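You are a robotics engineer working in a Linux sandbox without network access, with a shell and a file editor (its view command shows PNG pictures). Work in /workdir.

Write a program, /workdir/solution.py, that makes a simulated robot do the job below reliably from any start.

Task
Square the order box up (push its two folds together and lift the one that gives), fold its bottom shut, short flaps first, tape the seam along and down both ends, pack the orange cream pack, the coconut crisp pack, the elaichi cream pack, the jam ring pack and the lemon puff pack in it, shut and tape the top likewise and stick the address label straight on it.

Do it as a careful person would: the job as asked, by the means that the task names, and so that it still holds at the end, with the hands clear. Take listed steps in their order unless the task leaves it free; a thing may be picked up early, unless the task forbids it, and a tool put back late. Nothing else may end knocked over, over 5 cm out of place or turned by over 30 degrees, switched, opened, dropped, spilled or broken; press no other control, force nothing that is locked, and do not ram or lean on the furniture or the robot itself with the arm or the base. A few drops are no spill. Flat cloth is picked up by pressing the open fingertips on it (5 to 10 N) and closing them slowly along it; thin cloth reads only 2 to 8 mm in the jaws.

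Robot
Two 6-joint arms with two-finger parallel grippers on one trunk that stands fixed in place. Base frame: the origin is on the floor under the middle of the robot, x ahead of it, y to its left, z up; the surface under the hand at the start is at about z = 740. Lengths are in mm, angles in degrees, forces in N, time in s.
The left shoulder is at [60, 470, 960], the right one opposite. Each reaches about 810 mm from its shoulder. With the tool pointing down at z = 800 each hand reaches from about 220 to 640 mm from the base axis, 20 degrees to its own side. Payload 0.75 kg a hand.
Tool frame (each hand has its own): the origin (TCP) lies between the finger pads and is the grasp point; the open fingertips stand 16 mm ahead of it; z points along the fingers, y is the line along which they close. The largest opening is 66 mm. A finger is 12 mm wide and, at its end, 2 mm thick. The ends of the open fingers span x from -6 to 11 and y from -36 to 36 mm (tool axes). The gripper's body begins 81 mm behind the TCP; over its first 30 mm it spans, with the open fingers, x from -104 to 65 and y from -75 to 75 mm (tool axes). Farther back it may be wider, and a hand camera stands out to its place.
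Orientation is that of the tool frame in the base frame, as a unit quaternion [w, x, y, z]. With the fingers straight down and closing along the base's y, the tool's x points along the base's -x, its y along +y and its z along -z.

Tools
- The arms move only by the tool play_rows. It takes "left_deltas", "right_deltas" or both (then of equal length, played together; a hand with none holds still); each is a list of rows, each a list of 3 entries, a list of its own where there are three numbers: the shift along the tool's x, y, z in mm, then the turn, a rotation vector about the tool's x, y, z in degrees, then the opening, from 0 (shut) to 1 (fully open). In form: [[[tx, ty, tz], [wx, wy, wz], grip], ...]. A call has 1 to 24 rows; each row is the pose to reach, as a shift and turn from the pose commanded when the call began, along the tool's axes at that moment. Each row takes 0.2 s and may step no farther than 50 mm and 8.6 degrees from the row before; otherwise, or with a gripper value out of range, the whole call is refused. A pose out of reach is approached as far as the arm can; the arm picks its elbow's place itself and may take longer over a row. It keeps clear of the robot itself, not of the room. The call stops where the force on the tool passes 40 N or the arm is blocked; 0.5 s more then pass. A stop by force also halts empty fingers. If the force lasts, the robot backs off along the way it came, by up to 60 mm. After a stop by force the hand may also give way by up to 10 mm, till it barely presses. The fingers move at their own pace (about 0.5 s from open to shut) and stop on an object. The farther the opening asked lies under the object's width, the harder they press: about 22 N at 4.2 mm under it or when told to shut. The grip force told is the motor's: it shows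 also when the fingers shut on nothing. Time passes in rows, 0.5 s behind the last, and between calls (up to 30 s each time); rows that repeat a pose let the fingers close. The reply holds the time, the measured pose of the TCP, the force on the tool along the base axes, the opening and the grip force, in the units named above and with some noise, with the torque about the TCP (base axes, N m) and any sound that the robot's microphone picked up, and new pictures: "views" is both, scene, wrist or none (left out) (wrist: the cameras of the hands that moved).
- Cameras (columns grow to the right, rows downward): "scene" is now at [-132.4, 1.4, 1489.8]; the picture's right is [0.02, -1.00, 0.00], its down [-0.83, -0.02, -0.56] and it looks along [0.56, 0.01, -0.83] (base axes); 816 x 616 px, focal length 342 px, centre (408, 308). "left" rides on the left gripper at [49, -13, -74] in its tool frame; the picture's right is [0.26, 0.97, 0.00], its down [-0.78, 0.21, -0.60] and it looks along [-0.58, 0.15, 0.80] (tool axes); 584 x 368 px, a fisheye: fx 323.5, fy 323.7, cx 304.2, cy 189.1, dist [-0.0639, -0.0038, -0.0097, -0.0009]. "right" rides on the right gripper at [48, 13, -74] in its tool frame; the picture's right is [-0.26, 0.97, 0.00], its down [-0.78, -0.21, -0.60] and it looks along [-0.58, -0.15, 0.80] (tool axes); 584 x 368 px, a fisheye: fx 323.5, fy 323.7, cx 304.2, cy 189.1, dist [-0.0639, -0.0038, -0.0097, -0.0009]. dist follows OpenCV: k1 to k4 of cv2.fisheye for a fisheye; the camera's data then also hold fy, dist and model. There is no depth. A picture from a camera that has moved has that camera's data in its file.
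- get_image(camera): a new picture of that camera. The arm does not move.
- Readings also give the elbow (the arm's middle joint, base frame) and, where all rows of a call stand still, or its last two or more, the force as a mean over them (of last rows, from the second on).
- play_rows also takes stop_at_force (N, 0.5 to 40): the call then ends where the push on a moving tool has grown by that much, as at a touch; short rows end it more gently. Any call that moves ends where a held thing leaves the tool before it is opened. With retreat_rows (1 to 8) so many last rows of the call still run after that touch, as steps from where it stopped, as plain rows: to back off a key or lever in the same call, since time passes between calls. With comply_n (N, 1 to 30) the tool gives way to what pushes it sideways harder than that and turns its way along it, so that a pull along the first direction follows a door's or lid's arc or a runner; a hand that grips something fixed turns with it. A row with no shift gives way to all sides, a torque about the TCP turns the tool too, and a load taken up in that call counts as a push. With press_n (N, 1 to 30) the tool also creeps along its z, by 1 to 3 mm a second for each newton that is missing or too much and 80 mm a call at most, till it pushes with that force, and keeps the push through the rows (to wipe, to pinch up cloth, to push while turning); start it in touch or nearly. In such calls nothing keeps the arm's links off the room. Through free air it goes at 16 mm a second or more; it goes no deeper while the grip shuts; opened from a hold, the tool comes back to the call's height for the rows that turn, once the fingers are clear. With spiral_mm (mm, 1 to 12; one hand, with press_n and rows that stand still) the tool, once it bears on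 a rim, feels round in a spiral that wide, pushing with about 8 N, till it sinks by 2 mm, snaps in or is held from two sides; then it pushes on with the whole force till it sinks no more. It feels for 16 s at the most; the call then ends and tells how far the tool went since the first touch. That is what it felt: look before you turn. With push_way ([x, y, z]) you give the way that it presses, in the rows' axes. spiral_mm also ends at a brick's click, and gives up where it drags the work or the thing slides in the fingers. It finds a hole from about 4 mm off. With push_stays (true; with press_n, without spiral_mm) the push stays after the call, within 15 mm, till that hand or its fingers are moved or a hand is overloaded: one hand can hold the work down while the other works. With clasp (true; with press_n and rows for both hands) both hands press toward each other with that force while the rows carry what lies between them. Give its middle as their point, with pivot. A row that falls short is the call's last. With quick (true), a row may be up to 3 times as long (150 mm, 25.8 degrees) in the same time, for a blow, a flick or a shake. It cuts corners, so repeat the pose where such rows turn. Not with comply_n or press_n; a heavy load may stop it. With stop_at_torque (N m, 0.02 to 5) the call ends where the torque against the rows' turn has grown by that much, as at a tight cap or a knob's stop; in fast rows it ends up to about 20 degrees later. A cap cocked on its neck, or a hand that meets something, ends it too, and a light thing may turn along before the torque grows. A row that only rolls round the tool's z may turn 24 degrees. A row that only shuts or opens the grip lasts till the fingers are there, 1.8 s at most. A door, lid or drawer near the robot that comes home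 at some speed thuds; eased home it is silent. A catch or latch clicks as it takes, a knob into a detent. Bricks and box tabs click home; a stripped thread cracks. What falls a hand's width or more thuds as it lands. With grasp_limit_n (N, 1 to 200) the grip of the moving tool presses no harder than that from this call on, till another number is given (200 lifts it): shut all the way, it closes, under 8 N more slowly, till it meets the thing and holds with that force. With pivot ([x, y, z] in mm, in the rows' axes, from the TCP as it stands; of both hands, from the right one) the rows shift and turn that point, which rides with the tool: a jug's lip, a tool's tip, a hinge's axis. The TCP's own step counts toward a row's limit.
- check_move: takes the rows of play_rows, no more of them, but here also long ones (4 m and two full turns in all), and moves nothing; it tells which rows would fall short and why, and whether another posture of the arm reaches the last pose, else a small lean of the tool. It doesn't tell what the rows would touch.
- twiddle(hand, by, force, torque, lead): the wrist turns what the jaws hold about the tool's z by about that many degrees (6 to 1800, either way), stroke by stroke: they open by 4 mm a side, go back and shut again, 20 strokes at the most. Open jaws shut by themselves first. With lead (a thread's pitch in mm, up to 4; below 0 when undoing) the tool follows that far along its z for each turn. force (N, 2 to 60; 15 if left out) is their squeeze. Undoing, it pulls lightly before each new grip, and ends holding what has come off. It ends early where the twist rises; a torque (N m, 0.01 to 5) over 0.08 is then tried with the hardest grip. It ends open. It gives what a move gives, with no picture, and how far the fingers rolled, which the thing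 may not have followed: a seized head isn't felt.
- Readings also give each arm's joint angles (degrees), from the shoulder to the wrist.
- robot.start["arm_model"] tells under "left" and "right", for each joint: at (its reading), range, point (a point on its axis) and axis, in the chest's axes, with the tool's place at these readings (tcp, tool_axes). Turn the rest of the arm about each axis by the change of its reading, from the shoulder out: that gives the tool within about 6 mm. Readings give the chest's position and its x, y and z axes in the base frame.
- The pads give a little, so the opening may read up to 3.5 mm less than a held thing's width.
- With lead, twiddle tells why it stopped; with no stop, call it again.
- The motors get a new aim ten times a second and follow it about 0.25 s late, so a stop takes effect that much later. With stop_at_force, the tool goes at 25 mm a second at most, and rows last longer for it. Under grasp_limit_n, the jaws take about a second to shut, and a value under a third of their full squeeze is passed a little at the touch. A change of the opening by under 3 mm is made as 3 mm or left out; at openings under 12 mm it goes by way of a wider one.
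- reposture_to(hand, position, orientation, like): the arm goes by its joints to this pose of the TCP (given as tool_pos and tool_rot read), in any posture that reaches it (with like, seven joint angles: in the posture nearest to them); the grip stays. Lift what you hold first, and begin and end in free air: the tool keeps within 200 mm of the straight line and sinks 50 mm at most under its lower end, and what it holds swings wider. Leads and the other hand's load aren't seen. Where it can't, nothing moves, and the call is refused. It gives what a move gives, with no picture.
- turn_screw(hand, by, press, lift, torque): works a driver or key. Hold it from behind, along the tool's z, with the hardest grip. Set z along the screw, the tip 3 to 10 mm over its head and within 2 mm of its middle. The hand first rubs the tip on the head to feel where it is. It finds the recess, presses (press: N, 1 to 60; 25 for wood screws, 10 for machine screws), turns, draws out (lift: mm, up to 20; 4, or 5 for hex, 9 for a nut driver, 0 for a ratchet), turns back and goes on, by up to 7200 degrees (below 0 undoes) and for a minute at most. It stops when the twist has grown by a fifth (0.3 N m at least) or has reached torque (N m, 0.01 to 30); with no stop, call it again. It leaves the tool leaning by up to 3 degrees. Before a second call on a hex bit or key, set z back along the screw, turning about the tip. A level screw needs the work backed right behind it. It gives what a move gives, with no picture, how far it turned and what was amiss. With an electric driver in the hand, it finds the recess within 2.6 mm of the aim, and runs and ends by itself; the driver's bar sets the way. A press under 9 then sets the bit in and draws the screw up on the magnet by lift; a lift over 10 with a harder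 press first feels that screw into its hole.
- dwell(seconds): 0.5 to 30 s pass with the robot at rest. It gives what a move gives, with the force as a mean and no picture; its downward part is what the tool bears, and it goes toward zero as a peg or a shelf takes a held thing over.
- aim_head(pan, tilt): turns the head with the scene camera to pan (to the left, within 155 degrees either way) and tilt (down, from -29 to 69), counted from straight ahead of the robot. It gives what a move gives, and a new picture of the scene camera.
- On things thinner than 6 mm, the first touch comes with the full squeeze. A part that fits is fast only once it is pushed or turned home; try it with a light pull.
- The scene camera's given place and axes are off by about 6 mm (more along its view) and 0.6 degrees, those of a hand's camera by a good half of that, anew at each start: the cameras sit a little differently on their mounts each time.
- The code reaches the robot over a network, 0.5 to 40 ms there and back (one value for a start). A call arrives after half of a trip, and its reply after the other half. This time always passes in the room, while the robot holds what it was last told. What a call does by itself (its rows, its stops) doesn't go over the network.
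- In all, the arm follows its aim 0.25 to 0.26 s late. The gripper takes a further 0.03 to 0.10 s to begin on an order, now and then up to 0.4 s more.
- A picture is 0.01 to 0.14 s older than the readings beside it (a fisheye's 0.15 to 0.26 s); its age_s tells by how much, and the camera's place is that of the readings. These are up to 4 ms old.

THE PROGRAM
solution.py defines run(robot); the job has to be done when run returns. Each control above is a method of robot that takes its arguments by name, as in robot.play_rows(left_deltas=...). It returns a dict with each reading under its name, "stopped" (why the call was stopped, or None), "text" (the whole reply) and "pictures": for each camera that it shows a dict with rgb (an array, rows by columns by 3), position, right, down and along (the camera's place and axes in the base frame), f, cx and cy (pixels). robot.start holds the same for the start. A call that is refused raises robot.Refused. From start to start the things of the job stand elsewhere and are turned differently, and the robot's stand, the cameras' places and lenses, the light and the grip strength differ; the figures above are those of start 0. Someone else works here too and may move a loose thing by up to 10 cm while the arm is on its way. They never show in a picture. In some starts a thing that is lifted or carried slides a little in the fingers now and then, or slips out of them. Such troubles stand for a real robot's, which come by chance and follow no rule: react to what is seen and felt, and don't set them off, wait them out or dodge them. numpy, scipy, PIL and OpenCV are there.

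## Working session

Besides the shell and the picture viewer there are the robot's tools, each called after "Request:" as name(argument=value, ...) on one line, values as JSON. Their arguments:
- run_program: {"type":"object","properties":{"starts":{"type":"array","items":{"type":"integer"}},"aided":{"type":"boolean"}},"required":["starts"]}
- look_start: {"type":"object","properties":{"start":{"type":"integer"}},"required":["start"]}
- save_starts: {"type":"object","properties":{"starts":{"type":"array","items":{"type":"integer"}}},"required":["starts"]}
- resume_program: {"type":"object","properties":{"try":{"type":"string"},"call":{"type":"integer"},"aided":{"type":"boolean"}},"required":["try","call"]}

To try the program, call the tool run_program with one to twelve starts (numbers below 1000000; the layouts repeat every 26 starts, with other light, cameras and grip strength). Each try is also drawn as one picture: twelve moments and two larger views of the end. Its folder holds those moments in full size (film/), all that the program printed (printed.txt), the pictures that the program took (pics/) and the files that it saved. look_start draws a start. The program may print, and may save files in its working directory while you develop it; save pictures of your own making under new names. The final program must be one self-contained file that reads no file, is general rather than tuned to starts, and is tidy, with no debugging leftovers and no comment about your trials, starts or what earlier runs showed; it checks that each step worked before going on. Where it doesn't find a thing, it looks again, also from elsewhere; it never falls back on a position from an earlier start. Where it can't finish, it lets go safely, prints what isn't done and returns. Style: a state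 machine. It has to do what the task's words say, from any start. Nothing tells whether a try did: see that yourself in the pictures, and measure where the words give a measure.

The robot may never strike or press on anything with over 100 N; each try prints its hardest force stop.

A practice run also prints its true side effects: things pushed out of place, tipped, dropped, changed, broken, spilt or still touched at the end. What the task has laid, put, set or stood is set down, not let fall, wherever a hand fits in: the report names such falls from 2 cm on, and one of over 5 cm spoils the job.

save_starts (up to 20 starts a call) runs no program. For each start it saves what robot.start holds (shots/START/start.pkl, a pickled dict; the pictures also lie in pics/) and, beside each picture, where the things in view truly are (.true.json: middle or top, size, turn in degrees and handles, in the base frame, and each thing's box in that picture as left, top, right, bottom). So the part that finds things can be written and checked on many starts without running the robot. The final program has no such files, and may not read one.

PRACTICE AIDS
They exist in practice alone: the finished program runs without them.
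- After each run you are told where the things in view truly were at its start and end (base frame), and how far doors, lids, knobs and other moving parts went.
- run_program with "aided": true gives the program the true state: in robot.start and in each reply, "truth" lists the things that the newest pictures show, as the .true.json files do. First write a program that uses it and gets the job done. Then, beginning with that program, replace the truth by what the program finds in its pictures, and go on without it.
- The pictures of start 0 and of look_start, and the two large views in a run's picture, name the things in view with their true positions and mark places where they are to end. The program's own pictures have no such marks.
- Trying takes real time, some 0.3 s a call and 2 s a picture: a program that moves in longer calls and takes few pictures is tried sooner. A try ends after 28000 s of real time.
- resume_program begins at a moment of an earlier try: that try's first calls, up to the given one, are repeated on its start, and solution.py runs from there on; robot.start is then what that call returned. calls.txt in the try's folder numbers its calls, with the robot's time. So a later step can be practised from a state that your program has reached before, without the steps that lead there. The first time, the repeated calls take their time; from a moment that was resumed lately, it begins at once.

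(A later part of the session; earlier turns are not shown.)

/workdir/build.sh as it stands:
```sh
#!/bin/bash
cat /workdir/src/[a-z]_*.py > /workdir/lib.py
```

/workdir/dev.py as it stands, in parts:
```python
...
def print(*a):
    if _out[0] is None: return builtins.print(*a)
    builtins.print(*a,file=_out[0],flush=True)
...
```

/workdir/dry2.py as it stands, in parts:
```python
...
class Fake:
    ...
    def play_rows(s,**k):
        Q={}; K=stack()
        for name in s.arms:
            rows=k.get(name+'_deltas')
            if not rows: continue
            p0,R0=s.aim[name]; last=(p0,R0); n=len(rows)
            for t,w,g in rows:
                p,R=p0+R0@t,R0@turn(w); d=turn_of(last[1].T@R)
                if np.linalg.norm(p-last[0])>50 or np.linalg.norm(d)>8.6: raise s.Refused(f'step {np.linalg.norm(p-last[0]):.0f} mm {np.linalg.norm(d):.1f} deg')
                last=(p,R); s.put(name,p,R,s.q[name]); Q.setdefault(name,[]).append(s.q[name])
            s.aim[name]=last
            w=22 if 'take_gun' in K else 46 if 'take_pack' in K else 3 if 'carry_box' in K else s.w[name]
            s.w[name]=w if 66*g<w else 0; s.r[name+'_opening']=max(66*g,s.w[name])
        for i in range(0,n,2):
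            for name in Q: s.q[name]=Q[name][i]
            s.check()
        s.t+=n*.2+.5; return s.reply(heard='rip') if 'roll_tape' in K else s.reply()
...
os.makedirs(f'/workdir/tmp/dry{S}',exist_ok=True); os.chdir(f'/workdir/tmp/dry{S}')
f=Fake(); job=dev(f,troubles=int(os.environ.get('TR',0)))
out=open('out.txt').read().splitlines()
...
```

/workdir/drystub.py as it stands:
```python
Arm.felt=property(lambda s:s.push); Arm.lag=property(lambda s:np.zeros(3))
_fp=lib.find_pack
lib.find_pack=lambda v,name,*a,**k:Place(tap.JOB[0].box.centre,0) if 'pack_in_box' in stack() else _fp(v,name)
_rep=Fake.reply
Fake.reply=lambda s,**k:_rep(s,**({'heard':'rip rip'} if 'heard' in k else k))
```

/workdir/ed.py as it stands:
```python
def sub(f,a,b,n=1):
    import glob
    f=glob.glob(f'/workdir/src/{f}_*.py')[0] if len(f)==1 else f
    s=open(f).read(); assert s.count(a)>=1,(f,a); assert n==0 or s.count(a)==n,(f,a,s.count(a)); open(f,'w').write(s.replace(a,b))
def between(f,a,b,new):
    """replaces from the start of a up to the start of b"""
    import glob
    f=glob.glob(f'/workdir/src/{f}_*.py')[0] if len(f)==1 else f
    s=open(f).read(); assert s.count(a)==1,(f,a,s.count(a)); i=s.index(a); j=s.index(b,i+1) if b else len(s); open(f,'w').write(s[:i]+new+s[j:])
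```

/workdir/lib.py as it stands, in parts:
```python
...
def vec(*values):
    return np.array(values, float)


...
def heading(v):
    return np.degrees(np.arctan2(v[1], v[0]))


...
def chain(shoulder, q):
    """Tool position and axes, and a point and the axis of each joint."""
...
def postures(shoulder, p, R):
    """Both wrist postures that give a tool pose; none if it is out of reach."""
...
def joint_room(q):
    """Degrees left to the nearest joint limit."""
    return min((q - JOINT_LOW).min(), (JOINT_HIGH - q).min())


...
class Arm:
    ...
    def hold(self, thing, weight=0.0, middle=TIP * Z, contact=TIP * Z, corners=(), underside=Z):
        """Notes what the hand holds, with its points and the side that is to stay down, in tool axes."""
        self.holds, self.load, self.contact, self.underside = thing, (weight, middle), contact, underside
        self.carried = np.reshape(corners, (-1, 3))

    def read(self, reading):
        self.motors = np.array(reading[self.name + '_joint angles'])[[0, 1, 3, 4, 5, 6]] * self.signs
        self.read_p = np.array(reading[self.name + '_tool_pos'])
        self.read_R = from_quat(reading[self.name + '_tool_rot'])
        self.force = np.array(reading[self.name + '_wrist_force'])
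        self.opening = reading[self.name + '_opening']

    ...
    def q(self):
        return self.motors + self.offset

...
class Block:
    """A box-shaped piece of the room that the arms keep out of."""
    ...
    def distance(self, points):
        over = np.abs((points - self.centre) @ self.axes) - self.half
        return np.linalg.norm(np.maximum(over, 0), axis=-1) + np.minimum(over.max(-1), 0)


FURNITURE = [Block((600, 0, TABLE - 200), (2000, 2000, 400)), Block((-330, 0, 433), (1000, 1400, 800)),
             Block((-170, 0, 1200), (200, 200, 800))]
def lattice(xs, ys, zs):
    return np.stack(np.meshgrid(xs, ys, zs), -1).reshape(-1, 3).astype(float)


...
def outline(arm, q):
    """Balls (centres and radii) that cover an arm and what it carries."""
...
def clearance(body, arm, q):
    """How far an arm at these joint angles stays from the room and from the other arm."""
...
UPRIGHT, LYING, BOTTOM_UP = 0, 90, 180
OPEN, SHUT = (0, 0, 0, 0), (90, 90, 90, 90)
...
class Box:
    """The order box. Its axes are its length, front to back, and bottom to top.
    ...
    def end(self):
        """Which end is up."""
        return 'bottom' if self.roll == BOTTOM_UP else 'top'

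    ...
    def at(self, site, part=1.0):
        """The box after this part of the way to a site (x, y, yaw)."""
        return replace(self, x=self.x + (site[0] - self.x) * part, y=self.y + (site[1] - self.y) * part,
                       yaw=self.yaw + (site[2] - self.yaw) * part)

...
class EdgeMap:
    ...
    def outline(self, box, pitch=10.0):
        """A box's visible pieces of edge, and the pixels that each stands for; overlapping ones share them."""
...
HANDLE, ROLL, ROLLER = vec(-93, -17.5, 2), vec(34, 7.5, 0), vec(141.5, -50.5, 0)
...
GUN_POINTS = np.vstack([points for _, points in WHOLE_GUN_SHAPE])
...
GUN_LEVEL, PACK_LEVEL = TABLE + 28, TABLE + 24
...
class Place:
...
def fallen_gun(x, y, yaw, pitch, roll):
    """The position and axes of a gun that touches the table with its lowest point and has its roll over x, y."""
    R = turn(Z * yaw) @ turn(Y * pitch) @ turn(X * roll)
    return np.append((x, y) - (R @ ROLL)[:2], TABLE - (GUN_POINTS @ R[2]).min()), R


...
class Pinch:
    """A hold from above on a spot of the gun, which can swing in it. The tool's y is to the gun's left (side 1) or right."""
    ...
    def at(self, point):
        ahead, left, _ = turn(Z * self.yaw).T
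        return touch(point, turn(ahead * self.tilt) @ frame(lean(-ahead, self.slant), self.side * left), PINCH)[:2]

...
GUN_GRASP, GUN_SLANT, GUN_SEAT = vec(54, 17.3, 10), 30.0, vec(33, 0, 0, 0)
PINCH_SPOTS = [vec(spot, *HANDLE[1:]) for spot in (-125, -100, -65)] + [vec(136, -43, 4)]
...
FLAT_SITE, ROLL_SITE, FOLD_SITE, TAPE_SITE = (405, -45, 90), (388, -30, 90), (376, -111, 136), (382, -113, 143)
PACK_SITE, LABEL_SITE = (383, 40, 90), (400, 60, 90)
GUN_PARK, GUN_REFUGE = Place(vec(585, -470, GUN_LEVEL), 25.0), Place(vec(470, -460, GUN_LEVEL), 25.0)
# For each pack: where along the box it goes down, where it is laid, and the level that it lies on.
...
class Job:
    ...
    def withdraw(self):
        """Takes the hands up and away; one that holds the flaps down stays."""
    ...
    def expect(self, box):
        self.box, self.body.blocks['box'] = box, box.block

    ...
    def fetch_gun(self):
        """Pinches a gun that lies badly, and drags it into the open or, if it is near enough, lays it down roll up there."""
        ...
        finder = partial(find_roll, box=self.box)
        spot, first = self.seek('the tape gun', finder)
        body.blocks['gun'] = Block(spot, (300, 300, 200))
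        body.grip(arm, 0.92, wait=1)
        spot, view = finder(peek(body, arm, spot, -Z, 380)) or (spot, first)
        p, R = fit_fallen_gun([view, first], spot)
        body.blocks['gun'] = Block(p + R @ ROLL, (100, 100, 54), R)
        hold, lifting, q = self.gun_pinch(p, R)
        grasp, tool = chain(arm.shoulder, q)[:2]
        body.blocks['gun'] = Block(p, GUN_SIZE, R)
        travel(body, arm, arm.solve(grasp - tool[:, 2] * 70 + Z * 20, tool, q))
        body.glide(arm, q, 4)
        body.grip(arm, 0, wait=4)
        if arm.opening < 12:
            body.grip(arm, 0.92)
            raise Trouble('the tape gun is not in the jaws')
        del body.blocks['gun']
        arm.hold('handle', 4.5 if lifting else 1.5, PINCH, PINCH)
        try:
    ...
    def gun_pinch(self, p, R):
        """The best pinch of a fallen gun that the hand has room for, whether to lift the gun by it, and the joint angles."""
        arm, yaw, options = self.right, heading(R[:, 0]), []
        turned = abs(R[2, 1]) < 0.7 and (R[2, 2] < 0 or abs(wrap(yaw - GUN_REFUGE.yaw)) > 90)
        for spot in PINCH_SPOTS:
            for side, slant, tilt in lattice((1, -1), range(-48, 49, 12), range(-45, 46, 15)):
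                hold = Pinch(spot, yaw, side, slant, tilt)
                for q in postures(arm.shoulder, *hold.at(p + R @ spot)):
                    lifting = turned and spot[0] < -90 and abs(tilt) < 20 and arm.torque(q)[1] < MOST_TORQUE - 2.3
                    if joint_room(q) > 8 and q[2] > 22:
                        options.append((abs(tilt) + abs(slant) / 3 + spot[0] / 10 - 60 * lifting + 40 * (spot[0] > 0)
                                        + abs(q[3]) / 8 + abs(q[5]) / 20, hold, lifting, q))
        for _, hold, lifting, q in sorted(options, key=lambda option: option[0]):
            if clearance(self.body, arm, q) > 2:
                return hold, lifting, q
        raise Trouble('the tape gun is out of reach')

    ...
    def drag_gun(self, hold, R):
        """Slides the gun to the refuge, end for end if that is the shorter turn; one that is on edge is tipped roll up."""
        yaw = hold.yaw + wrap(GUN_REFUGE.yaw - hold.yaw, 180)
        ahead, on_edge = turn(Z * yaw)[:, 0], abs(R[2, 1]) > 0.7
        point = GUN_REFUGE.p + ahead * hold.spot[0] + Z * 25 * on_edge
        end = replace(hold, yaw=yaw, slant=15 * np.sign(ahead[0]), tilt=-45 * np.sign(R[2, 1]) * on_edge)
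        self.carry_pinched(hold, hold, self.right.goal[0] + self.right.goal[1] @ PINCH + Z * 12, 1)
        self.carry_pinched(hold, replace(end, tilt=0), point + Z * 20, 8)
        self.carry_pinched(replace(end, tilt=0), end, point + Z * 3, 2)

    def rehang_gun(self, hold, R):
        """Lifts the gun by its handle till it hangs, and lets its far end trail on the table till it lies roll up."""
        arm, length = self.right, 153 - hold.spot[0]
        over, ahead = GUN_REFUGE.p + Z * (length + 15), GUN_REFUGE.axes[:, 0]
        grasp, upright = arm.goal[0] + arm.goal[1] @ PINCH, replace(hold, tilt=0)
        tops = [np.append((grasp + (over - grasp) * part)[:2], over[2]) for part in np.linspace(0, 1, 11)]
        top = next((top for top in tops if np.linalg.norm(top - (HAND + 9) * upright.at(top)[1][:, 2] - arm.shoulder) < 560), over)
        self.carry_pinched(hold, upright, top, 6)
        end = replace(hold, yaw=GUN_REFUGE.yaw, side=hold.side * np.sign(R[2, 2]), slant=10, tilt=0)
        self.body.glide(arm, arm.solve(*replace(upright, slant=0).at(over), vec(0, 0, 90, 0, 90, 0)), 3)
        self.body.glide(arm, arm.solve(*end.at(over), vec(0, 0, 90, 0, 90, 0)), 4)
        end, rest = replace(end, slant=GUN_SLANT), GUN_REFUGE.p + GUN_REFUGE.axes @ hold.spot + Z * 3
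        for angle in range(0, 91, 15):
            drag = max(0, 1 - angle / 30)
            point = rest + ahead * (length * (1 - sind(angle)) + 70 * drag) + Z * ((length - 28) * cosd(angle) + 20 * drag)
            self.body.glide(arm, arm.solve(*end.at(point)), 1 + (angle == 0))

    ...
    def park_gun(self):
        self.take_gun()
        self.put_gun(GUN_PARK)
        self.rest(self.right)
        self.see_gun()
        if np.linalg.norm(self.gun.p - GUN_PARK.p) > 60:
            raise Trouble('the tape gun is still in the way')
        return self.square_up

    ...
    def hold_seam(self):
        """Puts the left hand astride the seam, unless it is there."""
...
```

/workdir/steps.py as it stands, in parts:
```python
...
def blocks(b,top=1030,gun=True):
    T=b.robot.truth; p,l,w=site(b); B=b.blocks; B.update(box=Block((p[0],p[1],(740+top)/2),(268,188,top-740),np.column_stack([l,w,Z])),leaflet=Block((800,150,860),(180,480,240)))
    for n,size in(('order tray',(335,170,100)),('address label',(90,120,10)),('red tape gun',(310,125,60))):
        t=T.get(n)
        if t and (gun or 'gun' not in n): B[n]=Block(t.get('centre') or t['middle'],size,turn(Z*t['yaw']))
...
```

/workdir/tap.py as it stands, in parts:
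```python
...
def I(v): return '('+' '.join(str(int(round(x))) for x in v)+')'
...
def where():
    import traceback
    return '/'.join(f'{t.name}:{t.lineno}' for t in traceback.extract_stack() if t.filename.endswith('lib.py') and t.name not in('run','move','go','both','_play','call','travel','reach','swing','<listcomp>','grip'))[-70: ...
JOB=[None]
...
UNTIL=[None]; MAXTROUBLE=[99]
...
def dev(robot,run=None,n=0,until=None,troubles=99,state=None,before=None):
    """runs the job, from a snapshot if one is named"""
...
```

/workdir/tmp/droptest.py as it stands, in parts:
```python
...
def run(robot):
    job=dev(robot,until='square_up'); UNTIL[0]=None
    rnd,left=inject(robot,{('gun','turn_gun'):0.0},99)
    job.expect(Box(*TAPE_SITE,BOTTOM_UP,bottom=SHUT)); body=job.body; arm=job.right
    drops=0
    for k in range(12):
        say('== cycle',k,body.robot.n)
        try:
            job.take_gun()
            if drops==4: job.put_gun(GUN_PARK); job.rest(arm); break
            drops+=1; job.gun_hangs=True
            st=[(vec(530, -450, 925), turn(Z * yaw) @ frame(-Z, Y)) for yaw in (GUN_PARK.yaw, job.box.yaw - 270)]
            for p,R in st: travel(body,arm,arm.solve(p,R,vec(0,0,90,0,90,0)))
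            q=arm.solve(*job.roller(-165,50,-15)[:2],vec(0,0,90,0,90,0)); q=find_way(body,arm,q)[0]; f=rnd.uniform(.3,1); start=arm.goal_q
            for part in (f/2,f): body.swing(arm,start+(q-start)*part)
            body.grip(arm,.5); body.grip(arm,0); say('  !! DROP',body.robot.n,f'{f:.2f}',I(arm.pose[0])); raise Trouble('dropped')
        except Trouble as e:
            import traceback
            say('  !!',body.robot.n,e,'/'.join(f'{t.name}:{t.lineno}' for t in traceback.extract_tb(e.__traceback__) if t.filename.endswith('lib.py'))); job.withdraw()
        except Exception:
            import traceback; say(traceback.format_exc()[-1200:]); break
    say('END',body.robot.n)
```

```bash
cd /workdir && cat > tmp/dryfetch.py <<'E'
import sys; N=int(sys.argv[1]); SEED=int(sys.argv[2]); sys.argv=['x','1']
s=open('/workdir/dry2.py').read(); exec(s[:s.index('f=Fake(); job=dev')].replace("w=22 if 'take_gun' in K","w=22 if 'fetch_gun' in K or 'take_gun' in K"))
f=Fake(); job=dev(f,until='square_up'); UNTIL[0]=None; body=job.body; arm=job.right
job.expect(Box(*TAPE_SITE,BOTTOM_UP,bottom=SHUT)); job.hold_seam(); lib.without=lambda v,b:v
rnd=np.random.default_rng(SEED); import time
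for k in range(N):
    while True:
        lying,roll=((0,0),(7,90),(-3,180),(-21,270),(0,0),(-3,180))[rnd.integers(6)]
        vals=vec(rnd.uniform(430,760),rnd.uniform(-560,-270),rnd.uniform(-180,180),lying,roll); p,R=fallen_gun(*vals); P=p+GUN_POINTS@R.T
        if min(body.blocks[b].distance(P).min() for b in('box','feeder'))>0: break
    lib.find_roll=lambda v,box:(p+R@ROLL,v); lib.fit_fallen_gun=lambda v,s:(p,R); f.low={}; n=body.robot.n; t=time.time()
    try: job.fetch_gun(); r='ok'
    except Trouble as e: r=f"{e} "+'/'.join(f'{t.name}:{t.lineno}' for t in traceback.extract_tb(e.__traceback__) if t.filename.endswith('lib.py')); job.withdraw()
    o=[l for l in open('out.txt').read().splitlines() if 'pinch' in l][-1:]
    print(I(vals),r,body.robot.n-n,f'{time.time()-t:.0f}s',*o if 'reach' not in r[:40] else '',*[f'{k[0]}={v[0]}' for k,v in f.low.items() if v[0]<dict(hands=15,table=0,stand=15,pitch=-6,room=4,torque=-104,torqueL=-100,feeder=0,leaflet=15)[k[0]]])
E
python tmp/dryfetch.py 24 0
```

```text
park_gun: the tape gun is not to be seen
park_gun: the tape gun is not to be seen
park_gun: the tape gun is not to be seen
park_gun: the tape gun is not to be seen
park_gun: the tape gun is not to be seen
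park_gun: the tape gun is not to be seen
park_gun: the tape gun is not to be seen
park_gun: the tape gun is not to be seen
Not done: square the box up, shut and tape its bottom, pack the orange cream pack, pack the coconut crisp pack, pack the elaichi cream pack, pack the jam ring pack, pack the lemon puff pack, shut and tape its top, stick the label on, put the tape gun back
(519 -548 -174 -3 180) ok 31 0s     pinch -65.0 -1.0 0.0 0.0 drag (-9 58 51 0 71 -15)
(488 -310 15 0 0) ok 32 0s     pinch -125.0 1.0 0.0 0.0 drag (19 16 132 0 32 4)
(529 -437 -170 0 0) ok 31 0s     pinch -65.0 -1.0 0.0 0.0 drag (8 57 51 0 72 -3)
(651 -372 42 0 0) ok 31 0s     pinch -125.0 1.0 0.0 0.0 drag (-3 41 83 0 56 -44)
(645 -360 -40 -3 180) the tape gun is out of reach fetch_gun:1598/gun_pinch:1635 10 0s
(475 -351 9 0 0) ok 31 0s     pinch -125.0 1.0 0.0 0.0 drag (15 12 138 0 30 6)
(590 -302 156 -3 180) ok 32 0s     pinch -65.0 -1.0 -24.0 0.0 drag (15 55 60 -20 47 50)
(542 -446 140 0 0) ok 30 0s     pinch -65.0 -1.0 0.0 0.0 drag (-2 59 47 0 74 37)
(505 -379 -150 -21 270) ok 31 0s     pinch -125.0 -1.0 -12.0 0.0 drag (15 57 53 4 58 -17)
(690 -491 136 -3 180) ok 32 0s     pinch 136.0 -1.0 0.0 0.0 drag (1 47 72 0 62 46)
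(449 -463 -126 0 0) ok 41 0s     pinch -125.0 -1.0 0.0 0.0 lift (18 41 84 0 56 -36) torque=-108
(693 -493 -161 -3 180) ok 33 0s     pinch 136.0 -1.0 0.0 0.0 drag (-11 56 54 0 70 -29)
(564 -502 -147 -3 180) ok 32 0s     pinch -65.0 -1.0 -12.0 0.0 drag (-2 57 53 8 60 -38)
(741 -454 -142 -21 270) the right arm cannot reach [ 668. -516.  976.] fetch_gun:1601/solve:234 12 0s
(736 -432 164 -21 270) ok 33 0s     pinch 136.0 -1.0 -12.0 0.0 drag (7 49 46 -5 74 24)
(595 -437 43 -21 270) ok 31 0s     pinch -125.0 1.0 0.0 0.0 drag (-10 33 102 0 46 -53)
(743 -427 93 -3 180) ok 31 0s     pinch 136.0 1.0 0.0 -30.0 drag (15 53 64 -11 33 -70)
(594 -406 103 -3 180) ok 42 0s     pinch -125.0 -1.0 -12.0 -15.0 lift (-8 43 84 -10 35 78) torque=-110
(468 -349 154 -3 180) ok 40 0s     pinch -100.0 -1.0 -12.0 0.0 lift (7 41 85 -9 43 39) torque=-110
(746 -517 170 -3 180) ok 33 0s     pinch 136.0 -1.0 0.0 0.0 drag (-8 62 42 0 77 2)
(701 -421 -96 -3 180) ok 33 0s     pinch 136.0 -1.0 0.0 45.0 drag (-4 56 67 -7 13 -82)
(672 -382 -170 -21 270) ok 32 0s     pinch 136.0 -1.0 0.0 0.0 drag (8 43 57 0 80 -3)
(435 -340 5 -3 180) ok 41 0s     pinch -125.0 1.0 0.0 0.0 lift (33 13 140 0 26 29) torque=-108
(737 -541 123 0 0) ok 33 0s     pinch 136.0 -1.0 0.0 -30.0 drag (-2 62 47 22 48 44)
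```

```bash
cd /workdir && cat > tmp/e1.py <<'E'
import sys; sys.path.insert(0,'/workdir')
from ed import *
sub('h',"Place(vec(470, -460, GUN_LEVEL), 25.0)","Place(vec(430, -470, GUN_LEVEL), 20.0)")
sub('h',"+ 70 * drag)","+ 50 * drag)")
sub('h',"""            if clearance(self.body, arm, q) > 2:
""","""            grasp, tool = chain(arm.shoulder, q)[:2]
            if clearance(self.body, arm, q) > 2 and postures(arm.shoulder, grasp - tool[:, 2] * 75, tool):
""")
sub('h',"grasp - tool[:, 2] * 70 + Z * 20","grasp - tool[:, 2] * 75")
sub('h',"if joint_room(q) > 8 and q[2] > 22:","if joint_room(q) > 8:")
sub('h',"+ abs(q[3]) / 8 + abs(q[5]) / 20,","+ abs(q[3]) / 8 + abs(q[5]) / 20 + max(0, 50 - q[2]),")
E
python tmp/e1.py; ./build.sh; sed -i 's/^f=Fake(); job=dev(f,until/g["centre"]=[450,-330,769]\nf=Fake(); job=dev(f,until/' tmp/dryfetch.py; python tmp/dryfetch.py 60 0 | cut -c1-150 | grep -vE "ok [0-9]+ [0-9]s +pinch.*\)$"
```

```text
(645 -360 -40 -3 180) the tape gun is out of reach fetch_gun:1598/gun_pinch:1636 10 0s
(449 -463 -126 0 0) ok 41 0s     pinch -125.0 -1.0 0.0 0.0 lift (18 41 84 0 56 -36) stand=-10
(435 -340 5 -3 180) ok 41 0s     pinch -125.0 1.0 0.0 0.0 lift (33 13 140 0 26 29) stand=-10
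(525 -440 115 0 0) ok 41 0s     pinch -100.0 -1.0 -12.0 -15.0 lift (-8 41 86 -4 35 62) stand=7
(532 -482 131 -3 180) ok 42 0s     pinch -100.0 1.0 -24.0 0.0 lift (-7 44 84 -27 37 -119) stand=7
(454 -415 88 7 90) ok 33 0s     pinch -125.0 -1.0 0.0 0.0 drag (-15 23 106 0 51 77) stand=2
(558 -542 81 7 90) ok 35 0s     pinch -125.0 -1.0 0.0 0.0 drag (-26 44 68 0 69 73) stand=2
(731 -338 150 7 90) the tape gun is out of reach fetch_gun:1598/gun_pinch:1636 14 0s
(652 -468 76 -3 180) ok 44 0s     pinch -125.0 1.0 0.0 -15.0 lift (-15 44 82 0 40 -92) stand=-10
(694 -467 107 7 90) ok 34 0s     pinch -100.0 -1.0 -12.0 -30.0 drag (-12 58 46 4 43 63) stand=11
```

```bash
cd /workdir && cat > tmp/e1.py <<'E'
import sys; sys.path.insert(0,'/workdir')
from ed import *
sub('h',"Place(vec(430, -470, GUN_LEVEL), 20.0)","Place(vec(445, -470, GUN_LEVEL), 20.0)")
sub('h',"replace(end, slant=GUN_SLANT), GUN_REFUGE","replace(end, slant=12 + 12 * end.side), GUN_REFUGE")
sub('h',"slant=15 * np.sign(ahead[0]), tilt","slant=12 * (np.sign(ahead[0]) + hold.side), tilt")
E
python tmp/e1.py; ./build.sh; cat > tmp/d2.py <<'E'
import sys; sys.argv=['x','0','0']; exec(open('/workdir/tmp/dryfetch.py').read())
for vals in ((645,-360,-40,-3,180),(731,-338,150,7,90)):
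    p,R=fallen_gun(*vals); body.blocks['gun']=Block(p + R @ ROLL, (100, 100, 54), R); arm.grip=.92
    for spot in PINCH_SPOTS:
        o=[]
        for side, slant, tilt in lattice((1, -1), range(-48, 49, 12), range(-45, 46, 15)):
            for q in postures(arm.shoulder,*Pinch(spot,heading(R[:,0]),side,slant,tilt).at(p+R@spot)):
                P,r=outline(arm,q); d={k:round((b.distance(P)-r).min()) for k,b in list(body.blocks.items())+[('table',FURNITURE[0])]}
                if joint_room(q)>8: o.append((min(d.values()),min(d,key=d.get),side,slant,tilt))
        print(I(p+R@spot),len(o),sorted(o)[-2:])
E
python tmp/d2.py
```

```text
(540 -239 759) 122 [(-3, 'table', np.float64(1.0), np.float64(0.0), np.float64(30.0)), (-3, 'table', np.float64(1.0), np.float64(0.0), np.float64(30.0))]
(559 -255 761) 116 [(-5, 'feeder', np.float64(1.0), np.float64(12.0), np.float64(30.0)), (-5, 'feeder', np.float64(1.0), np.float64(12.0), np.float64(30.0))]
(585 -277 763) 103 [(0, 'table', np.float64(1.0), np.float64(0.0), np.float64(30.0)), (0, 'table', np.float64(1.0), np.float64(0.0), np.float64(30.0))]
(756 -387 771) 14 [(-10, 'gun', np.float64(1.0), np.float64(24.0), np.float64(45.0)), (-4, 'gun', np.float64(-1.0), np.float64(24.0), np.float64(45.0))]
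(871 -417 817) 0 []
(850 -404 814) 0 []
(820 -387 810) 0 []
(651 -287 760) 60 [(-3, 'table', np.float64(-1.0), np.float64(0.0), np.float64(-30.0)), (-3, 'table', np.float64(-1.0), np.float64(0.0), np.float64(-30.0))]
```

```bash
cd /workdir && cat > tmp/e1.py <<'E'
import sys; sys.path.insert(0,'/workdir')
from ed import *
sub('h',"*hold.at(p + R @ spot)):","*hold.at(p + R @ spot + Z * abs(tilt) / 5)):")
sub('h',"if clearance(self.body, arm, q) > 2 and","if clearance(self.body, arm, q) > 0 and")
E
python tmp/e1.py; ./build.sh; python tmp/dryfetch.py 60 0 | cut -c1-150 | grep -vE "ok [0-9]+ [0-9]s +pinch.*\)$"; sed -i 's/for k in range(12)/for k in range(8)/; s/drops==4/drops==3/' tmp/droptest.py; cp tmp/droptest.py solution.py
```

```text
(529 -437 -170 0 0) ok 42 0s     pinch -100.0 1.0 -36.0 15.0 lift (12 44 87 -48 18 -140) room=-5
(449 -463 -126 0 0) the right arm cannot reach [ 640. -418. 1052.] fetch_gun:1610/rehang_gun:1670/solve:234 31 0s
(435 -340 5 -3 180) the right arm cannot reach [ 640. -418. 1052.] fetch_gun:1610/rehang_gun:1670/solve:234 31 0s
(525 -440 115 0 0) the right arm cannot reach [ 640. -418. 1027.] fetch_gun:1610/rehang_gun:1670/solve:234 31 0s
(532 -482 131 -3 180) the right arm cannot reach [ 640. -418. 1027.] fetch_gun:1610/rehang_gun:1670/solve:234 32 0s
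```

Request:
run_program(starts=[1,6,8,9], aided=true)

```text
start 1: the program ran to its end; ended at 569 s after 505 calls; force stops 1, the hardest at 47 N; side effects: none; picture: runs/090_start1/film.png
truly, at the start (base frame, mm): order box middle [421.0, 104.0, 742.0], turned -84.0 degrees; orange cream pack middle [313.0, 355.0, 766.0], turned -84.0 degrees; order box inside top [374.0, 99.0, 833.0], turned -84.0 degrees; coconut crisp pack middle [376.0, 367.0, 766.0], turned -87.0 degrees; elaichi cream pack middle [440.0, 367.0, 766.0], turned -83.0 degrees; jam ring pack middle [503.0, 379.0, 766.0], turned -86.0 degrees; lemon puff pack middle [568.0, 379.0, 766.0], turned -84.0 degrees; address label middle [637.0, -190.0, 815.0], turned -90.0 degrees; order box back bottom flap middle [340.0, -85.0, 752.0], turned to 0.0 degrees (shut 90.0, open 0.0); order box back wall middle [438.0, -75.0, 752.0], turned to 178.0 degrees (shut 90.0, open 0.0); order box front bottom flap middle [322.0, 94.0, 742.0], turned to 0.0 degrees (shut 90.0, open 0.0); order box left bottom flap middle [322.0, 135.0, 749.0], turned to 0.0 degrees (shut 90.0, open 0.0); order box left wall middle [417.0, 144.0, 749.0], turned to 2.0 degrees (shut 90.0, open 0.0); order tray middle [440.0, 370.0, 746.0], turned -85.0 degrees; order box back top flap middle [537.0, -65.0, 752.0], turned to 0.0 degrees (shut 90.0, open 0.0); order box front top flap middle [519.0, 114.0, 742.0], turned to 0.0 degrees (shut 90.0, open 0.0)
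truly, at the end (base frame, mm): order box middle [421.0, 104.0, 742.0], turned -84.0 degrees; orange cream pack middle [313.0, 355.0, 766.0], turned -84.0 degrees; order box inside top [374.0, 99.0, 833.0], turned -84.0 degrees; coconut crisp pack middle [376.0, 367.0, 766.0], turned -87.0 degrees; elaichi cream pack middle [440.0, 367.0, 766.0], turned -83.0 degrees; jam ring pack middle [503.0, 379.0, 766.0], turned -86.0 degrees; lemon puff pack middle [568.0, 379.0, 766.0], turned -84.0 degrees; address label middle [637.0, -190.0, 815.0], turned -90.0 degrees; order tray middle [440.0, 370.0, 746.0], turned -85.0 degrees
truly, parts that move: order box back bottom flap turns from 90 (shut) to 0 (open) degrees: 0 at the start, 0 to 0 on the way, 0 at the end; order box back wall turns from 90 (shut) to 0 (open) degrees: 178 at the start, 178 to 178 on the way, 178 at the end; order box front bottom flap turns from 90 (shut) to 0 (open) degrees: 0 at the start, 0 to 0 on the way, 0 at the end; order box left bottom flap turns from 90 (shut) to 0 (open) degrees: 0 at the start, 0 to 0 on the way, 0 at the end; order box left wall turns from 90 (shut) to 0 (open) degrees: 2 at the start, 2 to 2 on the way, 2 at the end; order box back top flap turns from 90 (shut) to 0 (open) degrees: 0 at the start, 0 to 0 on the way, 0 at the end; order box front top flap turns from 90 (shut) to 0 (open) degrees: 0 at the start, 0 to 0 on the way, 0 at the end; order box left top flap turns from 90 (shut) to 0 (open) degrees: 0 at the start, 0 to 0 on the way, 0 at the end

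start 6: the program ran to its end; ended at 394 s after 316 calls; force stops 0; side effects: none; picture: runs/090_start6/film.png
truly, at the start (base frame, mm): order box middle [422.0, 193.0, 742.0], turned -88.0 degrees; orange cream pack middle [325.0, 427.0, 766.0], turned -84.0 degrees; order box inside top [375.0, 192.0, 833.0], turned -88.0 degrees; coconut crisp pack middle [388.0, 439.0, 766.0], turned -87.0 degrees; elaichi cream pack middle [452.0, 438.0, 766.0], turned -83.0 degrees; jam ring pack middle [515.0, 450.0, 766.0], turned -86.0 degrees; lemon puff pack middle [580.0, 450.0, 766.0], turned -84.0 degrees; address label middle [637.0, -140.0, 815.0], turned -90.0 degrees; order box back bottom flap middle [328.0, 10.0, 752.0], turned to 0.0 degrees (shut 90.0, open 0.0); order box back wall middle [427.0, 13.0, 752.0], turned to 178.0 degrees (shut 90.0, open 0.0); order box front bottom flap middle [323.0, 190.0, 742.0], turned to 0.0 degrees (shut 90.0, open 0.0); order box left bottom flap middle [326.0, 231.0, 749.0], turned to 0.0 degrees (shut 90.0, open 0.0); order box left wall middle [421.0, 233.0, 749.0], turned to 2.0 degrees (shut 90.0, open 0.0); order box back top flap middle [526.0, 16.0, 752.0], turned to 0.0 degrees (shut 90.0, open 0.0); order tray middle [452.0, 441.0, 746.0], turned -85.0 degrees; order box left top flap middle [516.0, 236.0, 749.0], turned to 0.0 degrees (shut 90.0, open 0.0)
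truly, at the end (base frame, mm): order box middle [422.0, 193.0, 742.0], turned -88.0 degrees; orange cream pack middle [325.0, 427.0, 766.0], turned -84.0 degrees; order box inside top [375.0, 192.0, 833.0], turned -88.0 degrees; coconut crisp pack middle [388.0, 439.0, 766.0], turned -87.0 degrees; elaichi cream pack middle [452.0, 438.0, 766.0], turned -83.0 degrees; jam ring pack middle [515.0, 450.0, 766.0], turned -86.0 degrees; lemon puff pack middle [580.0, 450.0, 766.0], turned -84.0 degrees; address label middle [637.0, -140.0, 815.0], turned -90.0 degrees; order tray middle [452.0, 441.0, 746.0], turned -85.0 degrees
truly, parts that move: order box back bottom flap turns from 90 (shut) to 0 (open) degrees: 0 at the start, 0 to 0 on the way, 0 at the end; order box back wall turns from 90 (shut) to 0 (open) degrees: 178 at the start, 178 to 178 on the way, 178 at the end; order box front bottom flap turns from 90 (shut) to 0 (open) degrees: 0 at the start, 0 to 0 on the way, 0 at the end; order box left bottom flap turns from 90 (shut) to 0 (open) degrees: 0 at the start, 0 to 0 on the way, 0 at the end; order box left wall turns from 90 (shut) to 0 (open) degrees: 2 at the start, 2 to 2 on the way, 2 at the end; order box back top flap turns from 90 (shut) to 0 (open) degrees: 0 at the start, 0 to 0 on the way, 0 at the end; order box left top flap turns from 90 (shut) to 0 (open) degrees: 0 at the start, 0 to 0 on the way, 0 at the end; order box front top flap turns from 90 (shut) to 0 (open) degrees: 0 at the start, 0 to 0 on the way, 0 at the end

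start 8: the program ran to its end; ended at 459 s after 376 calls; force stops 1, the hardest at 46 N; side effects: none; picture: runs/090_start8/film.png
truly, at the start (base frame, mm): order box middle [454.0, 101.0, 742.0], turned -86.0 degrees; orange cream pack middle [377.0, 357.0, 766.0], turned -81.0 degrees; order box inside top [407.0, 98.0, 833.0], turned -86.0 degrees; coconut crisp pack middle [440.0, 371.0, 766.0], turned -84.0 degrees; elaichi cream pack middle [504.0, 374.0, 766.0], turned -80.0 degrees; jam ring pack middle [567.0, 388.0, 766.0], turned -83.0 degrees; lemon puff pack middle [631.0, 391.0, 766.0], turned -81.0 degrees; address label middle [680.0, -188.0, 815.0], turned -90.0 degrees; order box front bottom flap middle [356.0, 94.0, 742.0], turned to 0.0 degrees (shut 90.0, open 0.0); order box left bottom flap middle [357.0, 134.0, 749.0], turned to 0.0 degrees (shut 90.0, open 0.0); order box back bottom flap middle [367.0, -85.0, 752.0], turned to 0.0 degrees (shut 90.0, open 0.0); order box left wall middle [452.0, 141.0, 749.0], turned to 2.0 degrees (shut 90.0, open 0.0); order box back wall middle [466.0, -79.0, 752.0], turned to 178.0 degrees (shut 90.0, open 0.0); order tray middle [504.0, 377.0, 746.0], turned -82.0 degrees; order box front top flap middle [553.0, 107.0, 742.0], turned to 0.0 degrees (shut 90.0, open 0.0); order box left top flap middle [546.0, 147.0, 749.0], turned to 0.0 degrees (shut 90.0, open 0.0)
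truly, at the end (base frame, mm): order box middle [454.0, 101.0, 742.0], turned -86.0 degrees; orange cream pack middle [377.0, 357.0, 766.0], turned -81.0 degrees; order box inside top [407.0, 98.0, 833.0], turned -86.0 degrees; coconut crisp pack middle [440.0, 371.0, 766.0], turned -84.0 degrees; elaichi cream pack middle [504.0, 374.0, 766.0], turned -80.0 degrees; jam ring pack middle [567.0, 388.0, 766.0], turned -83.0 degrees; lemon puff pack middle [631.0, 391.0, 766.0], turned -81.0 degrees; address label middle [680.0, -188.0, 815.0], turned -90.0 degrees; red tape gun middle [454.0, -472.0, 789.0], turned 13.0 degrees
truly, parts that move: order box front bottom flap turns from 90 (shut) to 0 (open) degrees: 0 at the start, 0 to 0 on the way, 0 at the end; order box left bottom flap turns from 90 (shut) to 0 (open) degrees: 0 at the start, 0 to 0 on the way, 0 at the end; order box back bottom flap turns from 90 (shut) to 0 (open) degrees: 0 at the start, 0 to 0 on the way, 0 at the end; order box left wall turns from 90 (shut) to 0 (open) degrees: 2 at the start, 2 to 2 on the way, 2 at the end; order box back wall turns from 90 (shut) to 0 (open) degrees: 178 at the start, 178 to 178 on the way, 178 at the end; order box front top flap turns from 90 (shut) to 0 (open) degrees: 0 at the start, 0 to 0 on the way, 0 at the end; order box left top flap turns from 90 (shut) to 0 (open) degrees: 0 at the start, 0 to 0 on the way, 0 at the end; order box back top flap turns from 90 (shut) to 0 (open) degrees: 0 at the start, 0 to 0 on the way, 0 at the end

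start 9: the program ran to its end; ended at 444 s after 355 calls; force stops 0; side effects: none; picture: runs/090_start9/film.png
truly, at the start (base frame, mm): orange cream pack middle [348.0, 369.0, 766.0], turned -89.0 degrees; order box inside top [416.0, 103.0, 833.0], turned -86.0 degrees; coconut crisp pack middle [412.0, 376.0, 766.0], turned -92.0 degrees; elaichi cream pack middle [476.0, 370.0, 766.0], turned -88.0 degrees; jam ring pack middle [540.0, 376.0, 766.0], turned -91.0 degrees; lemon puff pack middle [604.0, 370.0, 766.0], turned -89.0 degrees; address label middle [698.0, -192.0, 815.0], turned -89.0 degrees; order box back bottom flap middle [377.0, -80.0, 752.0], turned to 0.0 degrees (shut 90.0, open 0.0); order box front bottom flap middle [364.0, 100.0, 742.0], turned to 0.0 degrees (shut 90.0, open 0.0); order box back wall middle [475.0, -73.0, 752.0], turned to 178.0 degrees (shut 90.0, open 0.0); order box left bottom flap middle [365.0, 140.0, 749.0], turned to 0.0 degrees (shut 90.0, open 0.0); order box left wall middle [460.0, 147.0, 749.0], turned to 2.0 degrees (shut 90.0, open 0.0); order box back top flap middle [574.0, -66.0, 752.0], turned to 0.0 degrees (shut 90.0, open 0.0); order box front top flap middle [561.0, 113.0, 742.0], turned to 0.0 degrees (shut 90.0, open 0.0); order box left top flap middle [555.0, 153.0, 749.0], turned to 0.0 degrees (shut 90.0, open 0.0); red tape gun middle [469.0, -269.0, 769.0], turned -9.0 degrees
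truly, at the end (base frame, mm): order box middle [463.0, 107.0, 742.0], turned -86.0 degrees; orange cream pack middle [348.0, 369.0, 766.0], turned -89.0 degrees; order box inside top [416.0, 103.0, 833.0], turned -86.0 degrees; coconut crisp pack middle [412.0, 376.0, 766.0], turned -92.0 degrees; elaichi cream pack middle [476.0, 370.0, 766.0], turned -88.0 degrees; jam ring pack middle [540.0, 376.0, 766.0], turned -91.0 degrees; lemon puff pack middle [604.0, 370.0, 766.0], turned -89.0 degrees; address label middle [698.0, -192.0, 815.0], turned -89.0 degrees; order tray middle [476.0, 373.0, 746.0], turned -90.0 degrees
truly, parts that move: order box back bottom flap turns from 90 (shut) to 0 (open) degrees: 0 at the start, 0 to 0 on the way, 0 at the end; order box front bottom flap turns from 90 (shut) to 0 (open) degrees: 0 at the start, 0 to 0 on the way, 0 at the end; order box back wall turns from 90 (shut) to 0 (open) degrees: 178 at the start, 178 to 178 on the way, 178 at the end; order box left bottom flap turns from 90 (shut) to 0 (open) degrees: 0 at the start, 0 to 0 on the way, 0 at the end; order box left wall turns from 90 (shut) to 0 (open) degrees: 2 at the start, 2 to 2 on the way, 2 at the end; order box back top flap turns from 90 (shut) to 0 (open) degrees: 0 at the start, 0 to 0 on the way, 0 at the end; order box front top flap turns from 90 (shut) to 0 (open) degrees: 0 at the start, 0 to 0 on the way, 0 at the end; order box left top flap turns from 90 (shut) to 0 (open) degrees: 0 at the start, 0 to 0 on the way, 0 at the end
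```

```bash
cd /workdir; for s in 1 6 8 9; do echo "--- $s"; sed -n '/cycle 0/,$p' runs/090_start$s/out.txt | grep -vE "^      " | cut -c1-170 | head -40; done
```

```text
--- 1
== cycle 0 113
    115 find_gun (587 -468 768) 23 T?
  !! DROP 140 0.81 (588 -282 1124)
  !! 140 dropped 
== cycle 1 142
    147 find_gun None T?
    154 fallen gun (745 -413 770) h (825 -363 762) yaw-137 tilt175 T(748 -412 767) h(828 -362 761) yaw-148 tilt176
    pinch 136.0 -1.0 -24.0 0.0 drag (-13 58 52 23 58 -66)
    180 find_gun None T(452 -548 767) h(525 -609 761) yaw140 tilt176
    186 fallen gun (451 -544 771) h (523 -604 763) yaw150 tilt172 T(452 -548 767) h(525 -609 761) yaw140 tilt176
    pinch -100.0 -1.0 0.0 0.0 lift (-16 42 83 0 55 13)
  !! 212 the right arm was stopped on its way take_gun:1551/fetch_gun:1610/rehang_gun:1670/glide:345/swing:333
== cycle 2 217
    219 find_gun None T(368 -457 789) h(287 -411 772) yaw-30 tilt90
    226 fallen gun (369 -461 793) h (288 -411 782) yaw-30 tilt91 T(368 -457 789) h(287 -411 772) yaw-30 tilt90
    pinch -125.0 1.0 0.0 0.0 drag (20 6 149 0 25 50)
    253 find_gun (457 -504 768) -14 T(451 -504 769) h(356 -500 769) yaw-2 tilt0
REFUSED reposture_to it found no way there; nothing moved (-1 13 0 123 -61 28 57)
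  !! DROP 280 0.96 (586 -259 1172)
  !! 280 dropped 
== cycle 3 282
    287 find_gun None T(374 -364 767) h(462 -400 761) yaw158 tilt176
    294 fallen gun (372 -359 772) h (458 -396 763) yaw168 tilt172 T(374 -364 767) h(462 -400 761) yaw158 tilt176
    pinch -125.0 -1.0 0.0 0.0 lift (9 34 99 0 47 21)
    330 find_gun (447 -466 768) 23 T(441 -468 769) h(360 -518 769) yaw32 tilt0
REFUSED reposture_to it found no way there; nothing moved (-9 14 0 121 -75 11 42)
  !! DROP 358 0.55 (582 -333 1049)
  !! 358 dropped 
== cycle 4 360
    365 find_gun None T?
    372 fallen gun (622 -324 771) h (716 -314 762) yaw-164 tilt173 T(625 -325 767) h(720 -315 761) yaw-174 tilt176
    pinch -65.0 -1.0 -24.0 0.0 drag (13 58 54 2 44 -5)
  !! 380 the tape gun is not in the jaws take_gun:1551/fetch_gun:1606
== cycle 5 387
    389 find_gun None T?
    396 fallen gun (632 -325 769) h (725 -315 762) yaw-164 tilt174 T(634 -325 767) h(729 -315 761) yaw-174 tilt176
    pinch -65.0 -1.0 -24.0 0.0 drag (12 60 49 2 46 -5)
    422 find_gun None T(435 -457 767) h(528 -440 761) yaw-170 tilt176
    429 fallen gun (431 -456 770) h (524 -439 762) yaw-160 tilt174 T(435 -457 767) h(528 -440 761) yaw-170 tilt176
    pinch -125.0 -1.0 0.0 0.0 lift (5 43 81 0 56 -16)
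--- 6
== cycle 0 109
    111 find_gun (582 -470 768) 23 T?
  !! DROP 134 0.96 (585 -258 1171)
  !! 134 dropped 
== cycle 1 136
    141 find_gun None T?
    148 fallen gun (737 -292 791) h (829 -308 772) yaw171 tilt90 T(740 -294 789) h(832 -310 772) yaw170 tilt90
    pinch 136.0 -1.0 -12.0 0.0 drag (21 48 47 -6 74 31)
  !! 155 the tape gun is not in the jaws take_gun:1551/fetch_gun:1606
== cycle 2 163
    165 find_gun None T?
    173 fallen gun (759 -303 791) h (848 -329 772) yaw165 tilt90 T(761 -306 789) h(851 -331 772) yaw164 tilt90
    pinch 136.0 -1.0 -24.0 0.0 drag (23 46 54 -16 62 43)
  !! 181 stopped in row 3 (right hand): the held thing left the tool; the commanded pose is now the measured one take_gun:1551/fetch_gun:1603/grip:394/go:388/move:366/_pl
== cycle 3 188
    190 find_gun None T?
    199 fallen gun (791 -330 790) h (869 -380 772) yaw149 tilt91 T(796 -338 789) h(876 -387 772) yaw149 tilt90
    pinch 136.0 -1.0 -48.0 0.0 drag (28 54 49 -48 59 79)
  !! 211 the tape gun is not in the jaws take_gun:1551/fetch_gun:1606
== cycle 4 218
    220 find_gun None T?
    229 fallen gun (810 -340 790) h (887 -392 773) yaw148 tilt91 T(815 -348 789) h(893 -400 772) yaw146 tilt90
    pinch 136.0 -1.0 -36.0 -15.0 drag (22 52 48 -28 50 72)
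  !! 239 stopped in row 3 (right hand): the held thing left the tool; the commanded pose is now the measured one take_gun:1551/fetch_gun:1603/grip:394/go:388/move:366/_pl
== cycle 5 246
    248 find_gun None T?
    256 fallen gun (817 -362 790) h (882 -429 773) yaw135 tilt90 T(820 -370 789) h(884 -438 772) yaw133 tilt90
    pinch 136.0 -1.0 -24.0 -30.0 drag (18 54 43 -12 47 75)
  !! 266 the tape gun is not in the jaws take_gun:1551/fetch_gun:1606
== cycle 6 273
    275 find_gun None T?
    283 fallen gun (826 -375 790) h (876 -453 773) yaw124 tilt90 T(827 -383 789) h(876 -463 772) yaw121 tilt90
    pinch 136.0 -1.0 -12.0 -45.0 drag (14 54 46 4 33 72)
  !! 293 the tape gun is not in the jaws take_gun:1551/fetch_gun:1606
== cycle 7 300
    302 find_gun None T?
    310 fallen gun (829 -390 790) h (852 -480 772) yaw106 tilt91 T(827 -398 789) h(846 -489 772) yaw102 tilt90
  !! 310 the tape gun is out of reach take_gun:1551/fetch_gun:1598/gun_pinch:1636
END 316
--- 8
== cycle 0 111
    113 find_gun (584 -468 768) 24 T?
  !! DROP 136 0.70 (588 -302 1090)
  !! 136 dropped 
== cycle 1 138
    143 find_gun None T?
    150 fallen gun (609 -407 767) h (685 -462 761) yaw155 tilt177 T(610 -411 767) h(687 -466 761) yaw144 tilt176
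    pinch -65.0 -1.0 -12.0 0.0 drag (4 57 54 -7 59 32)
    175 find_gun None T(441 -459 767) h(533 -437 761) yaw-167 tilt176
    182 fallen gun (439 -455 768) h (531 -433 762) yaw-156 tilt176 T(441 -459 767) h(533 -437 761) yaw-167 tilt176
    pinch -100.0 -1.0 0.0 0.0 lift (5 40 86 0 53 -20)
  !! 208 the right arm was stopped on its way take_gun:1551/fetch_gun:1610/rehang_gun:1670/glide:345/swing:333
== cycle 2 213
    215 find_gun None T(525 -530 827) h(481 -508 908) yaw-27 tilt90
    222 fallen gun (525 -531 826) h (482 -509 908) yaw-25 tilt90 T(525 -530 827) h(481 -508 908) yaw-27 tilt90
    pinch -125.0 1.0 0.0 0.0 drag (-4 12 97 0 71 21)
    249 find_gun None T(436 -478 789) h(348 -509 772) yaw19 tilt90
    256 fallen gun (435 -473 794) h (344 -497 788) yaw17 tilt93 T(436 -478 789) h(348 -509 772) yaw19 tilt90
    pinch -125.0 1.0 0.0 0.0 drag (-8 9 140 0 31 -25)
  !! 266 the tape gun is not in the jaws take_gun:1551/fetch_gun:1606
== cycle 3 271
    273 find_gun None T(436 -477 789) h(348 -508 772) yaw19 tilt90
    280 fallen gun (435 -473 794) h (344 -497 788) yaw17 tilt93 T(436 -477 789) h(348 -508 772) yaw19 tilt90
    pinch -125.0 1.0 0.0 0.0 drag (-8 9 140 0 31 -25)
  !! 290 the tape gun is not in the jaws take_gun:1551/fetch_gun:1606
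== cycle 4 295
    297 find_gun None T(437 -478 789) h(349 -510 772) yaw20 tilt90
    304 fallen gun (436 -473 795) h (345 -500 789) yaw18 tilt93 T(437 -478 789) h(349 -510 772) yaw20 tilt90
    pinch -125.0 1.0 0.0 0.0 drag (-8 9 140 0 31 -26)
  !! 314 the tape gun is not in the jaws take_gun:1551/fetch_gun:1606
== cycle 5 319
    321 find_gun (451 -477 768) 8 T(437 -478 789) h(349 -510 772) yaw20 tilt90
  !! 328 the tape gun has been moved take_gun:1560/confirm:1445
== cycle 6 336
    338 find_gun (459 -477 768) 8 T(445 -478 789) h(357 -509 772) yaw19 tilt90
  !! 345 the tape gun has been moved take_gun:1560/confirm:1445
== cycle 7 351
    353 find_gun (468 -476 768) 8 T(454 -477 789) h(365 -506 772) yaw18 tilt90
    361 fallen gun (453 -471 794) h (361 -494 787) yaw16 tilt94 T(454 -477 789) h(365 -506 772) yaw18 tilt90
    pinch -125.0 1.0 0.0 0.0 drag (-7 11 137 0 32 -23)
--- 9
== cycle 0 111
    113 find_gun (584 -469 768) 24 T?
  !! DROP 138 0.77 (589 -289 1114)
  !! 138 dropped 
== cycle 1 140
    145 find_gun None T?
    155 fallen gun (567 -262 829) h (481 -221 830) yaw-26 tilt92 T(672 -319 789) h(756 -362 772) yaw153 tilt90
    pinch -65.0 -1.0 -12.0 0.0 drag (24 44 67 10 77 -132)
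  !! 166 the tape gun is not in the jaws take_gun:1551/fetch_gun:1606
== cycle 2 173
    175 find_gun None T?
    185 fallen gun (543 -258 812) h (469 -218 856) yaw-26 tilt91 T(676 -321 789) h(759 -364 772) yaw153 tilt90
    pinch -65.0 1.0 -24.0 0.0 drag (21 47 59 18 91 46)
  !! 197 the tape gun is not in the jaws take_gun:1551/fetch_gun:1606
== cycle 3 205
    207 find_gun None T?
    217 fallen gun (570 -262 828) h (485 -221 828) yaw-26 tilt92 T(676 -321 789) h(759 -364 772) yaw153 tilt90
    pinch -65.0 -1.0 -12.0 0.0 drag (24 44 66 9 77 -132)
  !! 228 the tape gun is not in the jaws take_gun:1551/fetch_gun:1606
== cycle 4 235
    237 find_gun None T?
    247 fallen gun (547 -256 812) h (474 -214 854) yaw-28 tilt91 T(678 -322 789) h(761 -366 772) yaw152 tilt90
    pinch -65.0 -1.0 -12.0 0.0 drag (25 41 68 10 78 -129)
  !! 258 the tape gun is not in the jaws take_gun:1551/fetch_gun:1606
== cycle 5 265
    267 find_gun None T?
    277 fallen gun (573 -262 829) h (489 -219 830) yaw-28 tilt92 T(678 -322 789) h(761 -366 772) yaw152 tilt90
    pinch -65.0 -1.0 -12.0 0.0 drag (24 45 65 10 78 -131)
  !! 288 the tape gun is not in the jaws take_gun:1551/fetch_gun:1606
== cycle 6 295
    297 find_gun None T?
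    307 fallen gun (550 -256 814) h (479 -215 860) yaw-28 tilt91 T(681 -323 789) h(763 -368 772) yaw151 tilt90
    pinch -65.0 1.0 -12.0 0.0 drag (25 42 66 10 80 50)
  !! 319 the tape gun is not in the jaws take_gun:1551/fetch_gun:1606
== cycle 7 326
    328 find_gun None T?
    338 fallen gun (679 -320 790) h (760 -367 772) yaw151 tilt90 T(681 -323 789) h(763 -368 772) yaw151 tilt90
    pinch -65.0 -1.0 -12.0 -45.0 drag (1 62 50 48 42 5)
  !! 348 the tape gun is not in the jaws take_gun:1551/fetch_gun:1606
END 355
```

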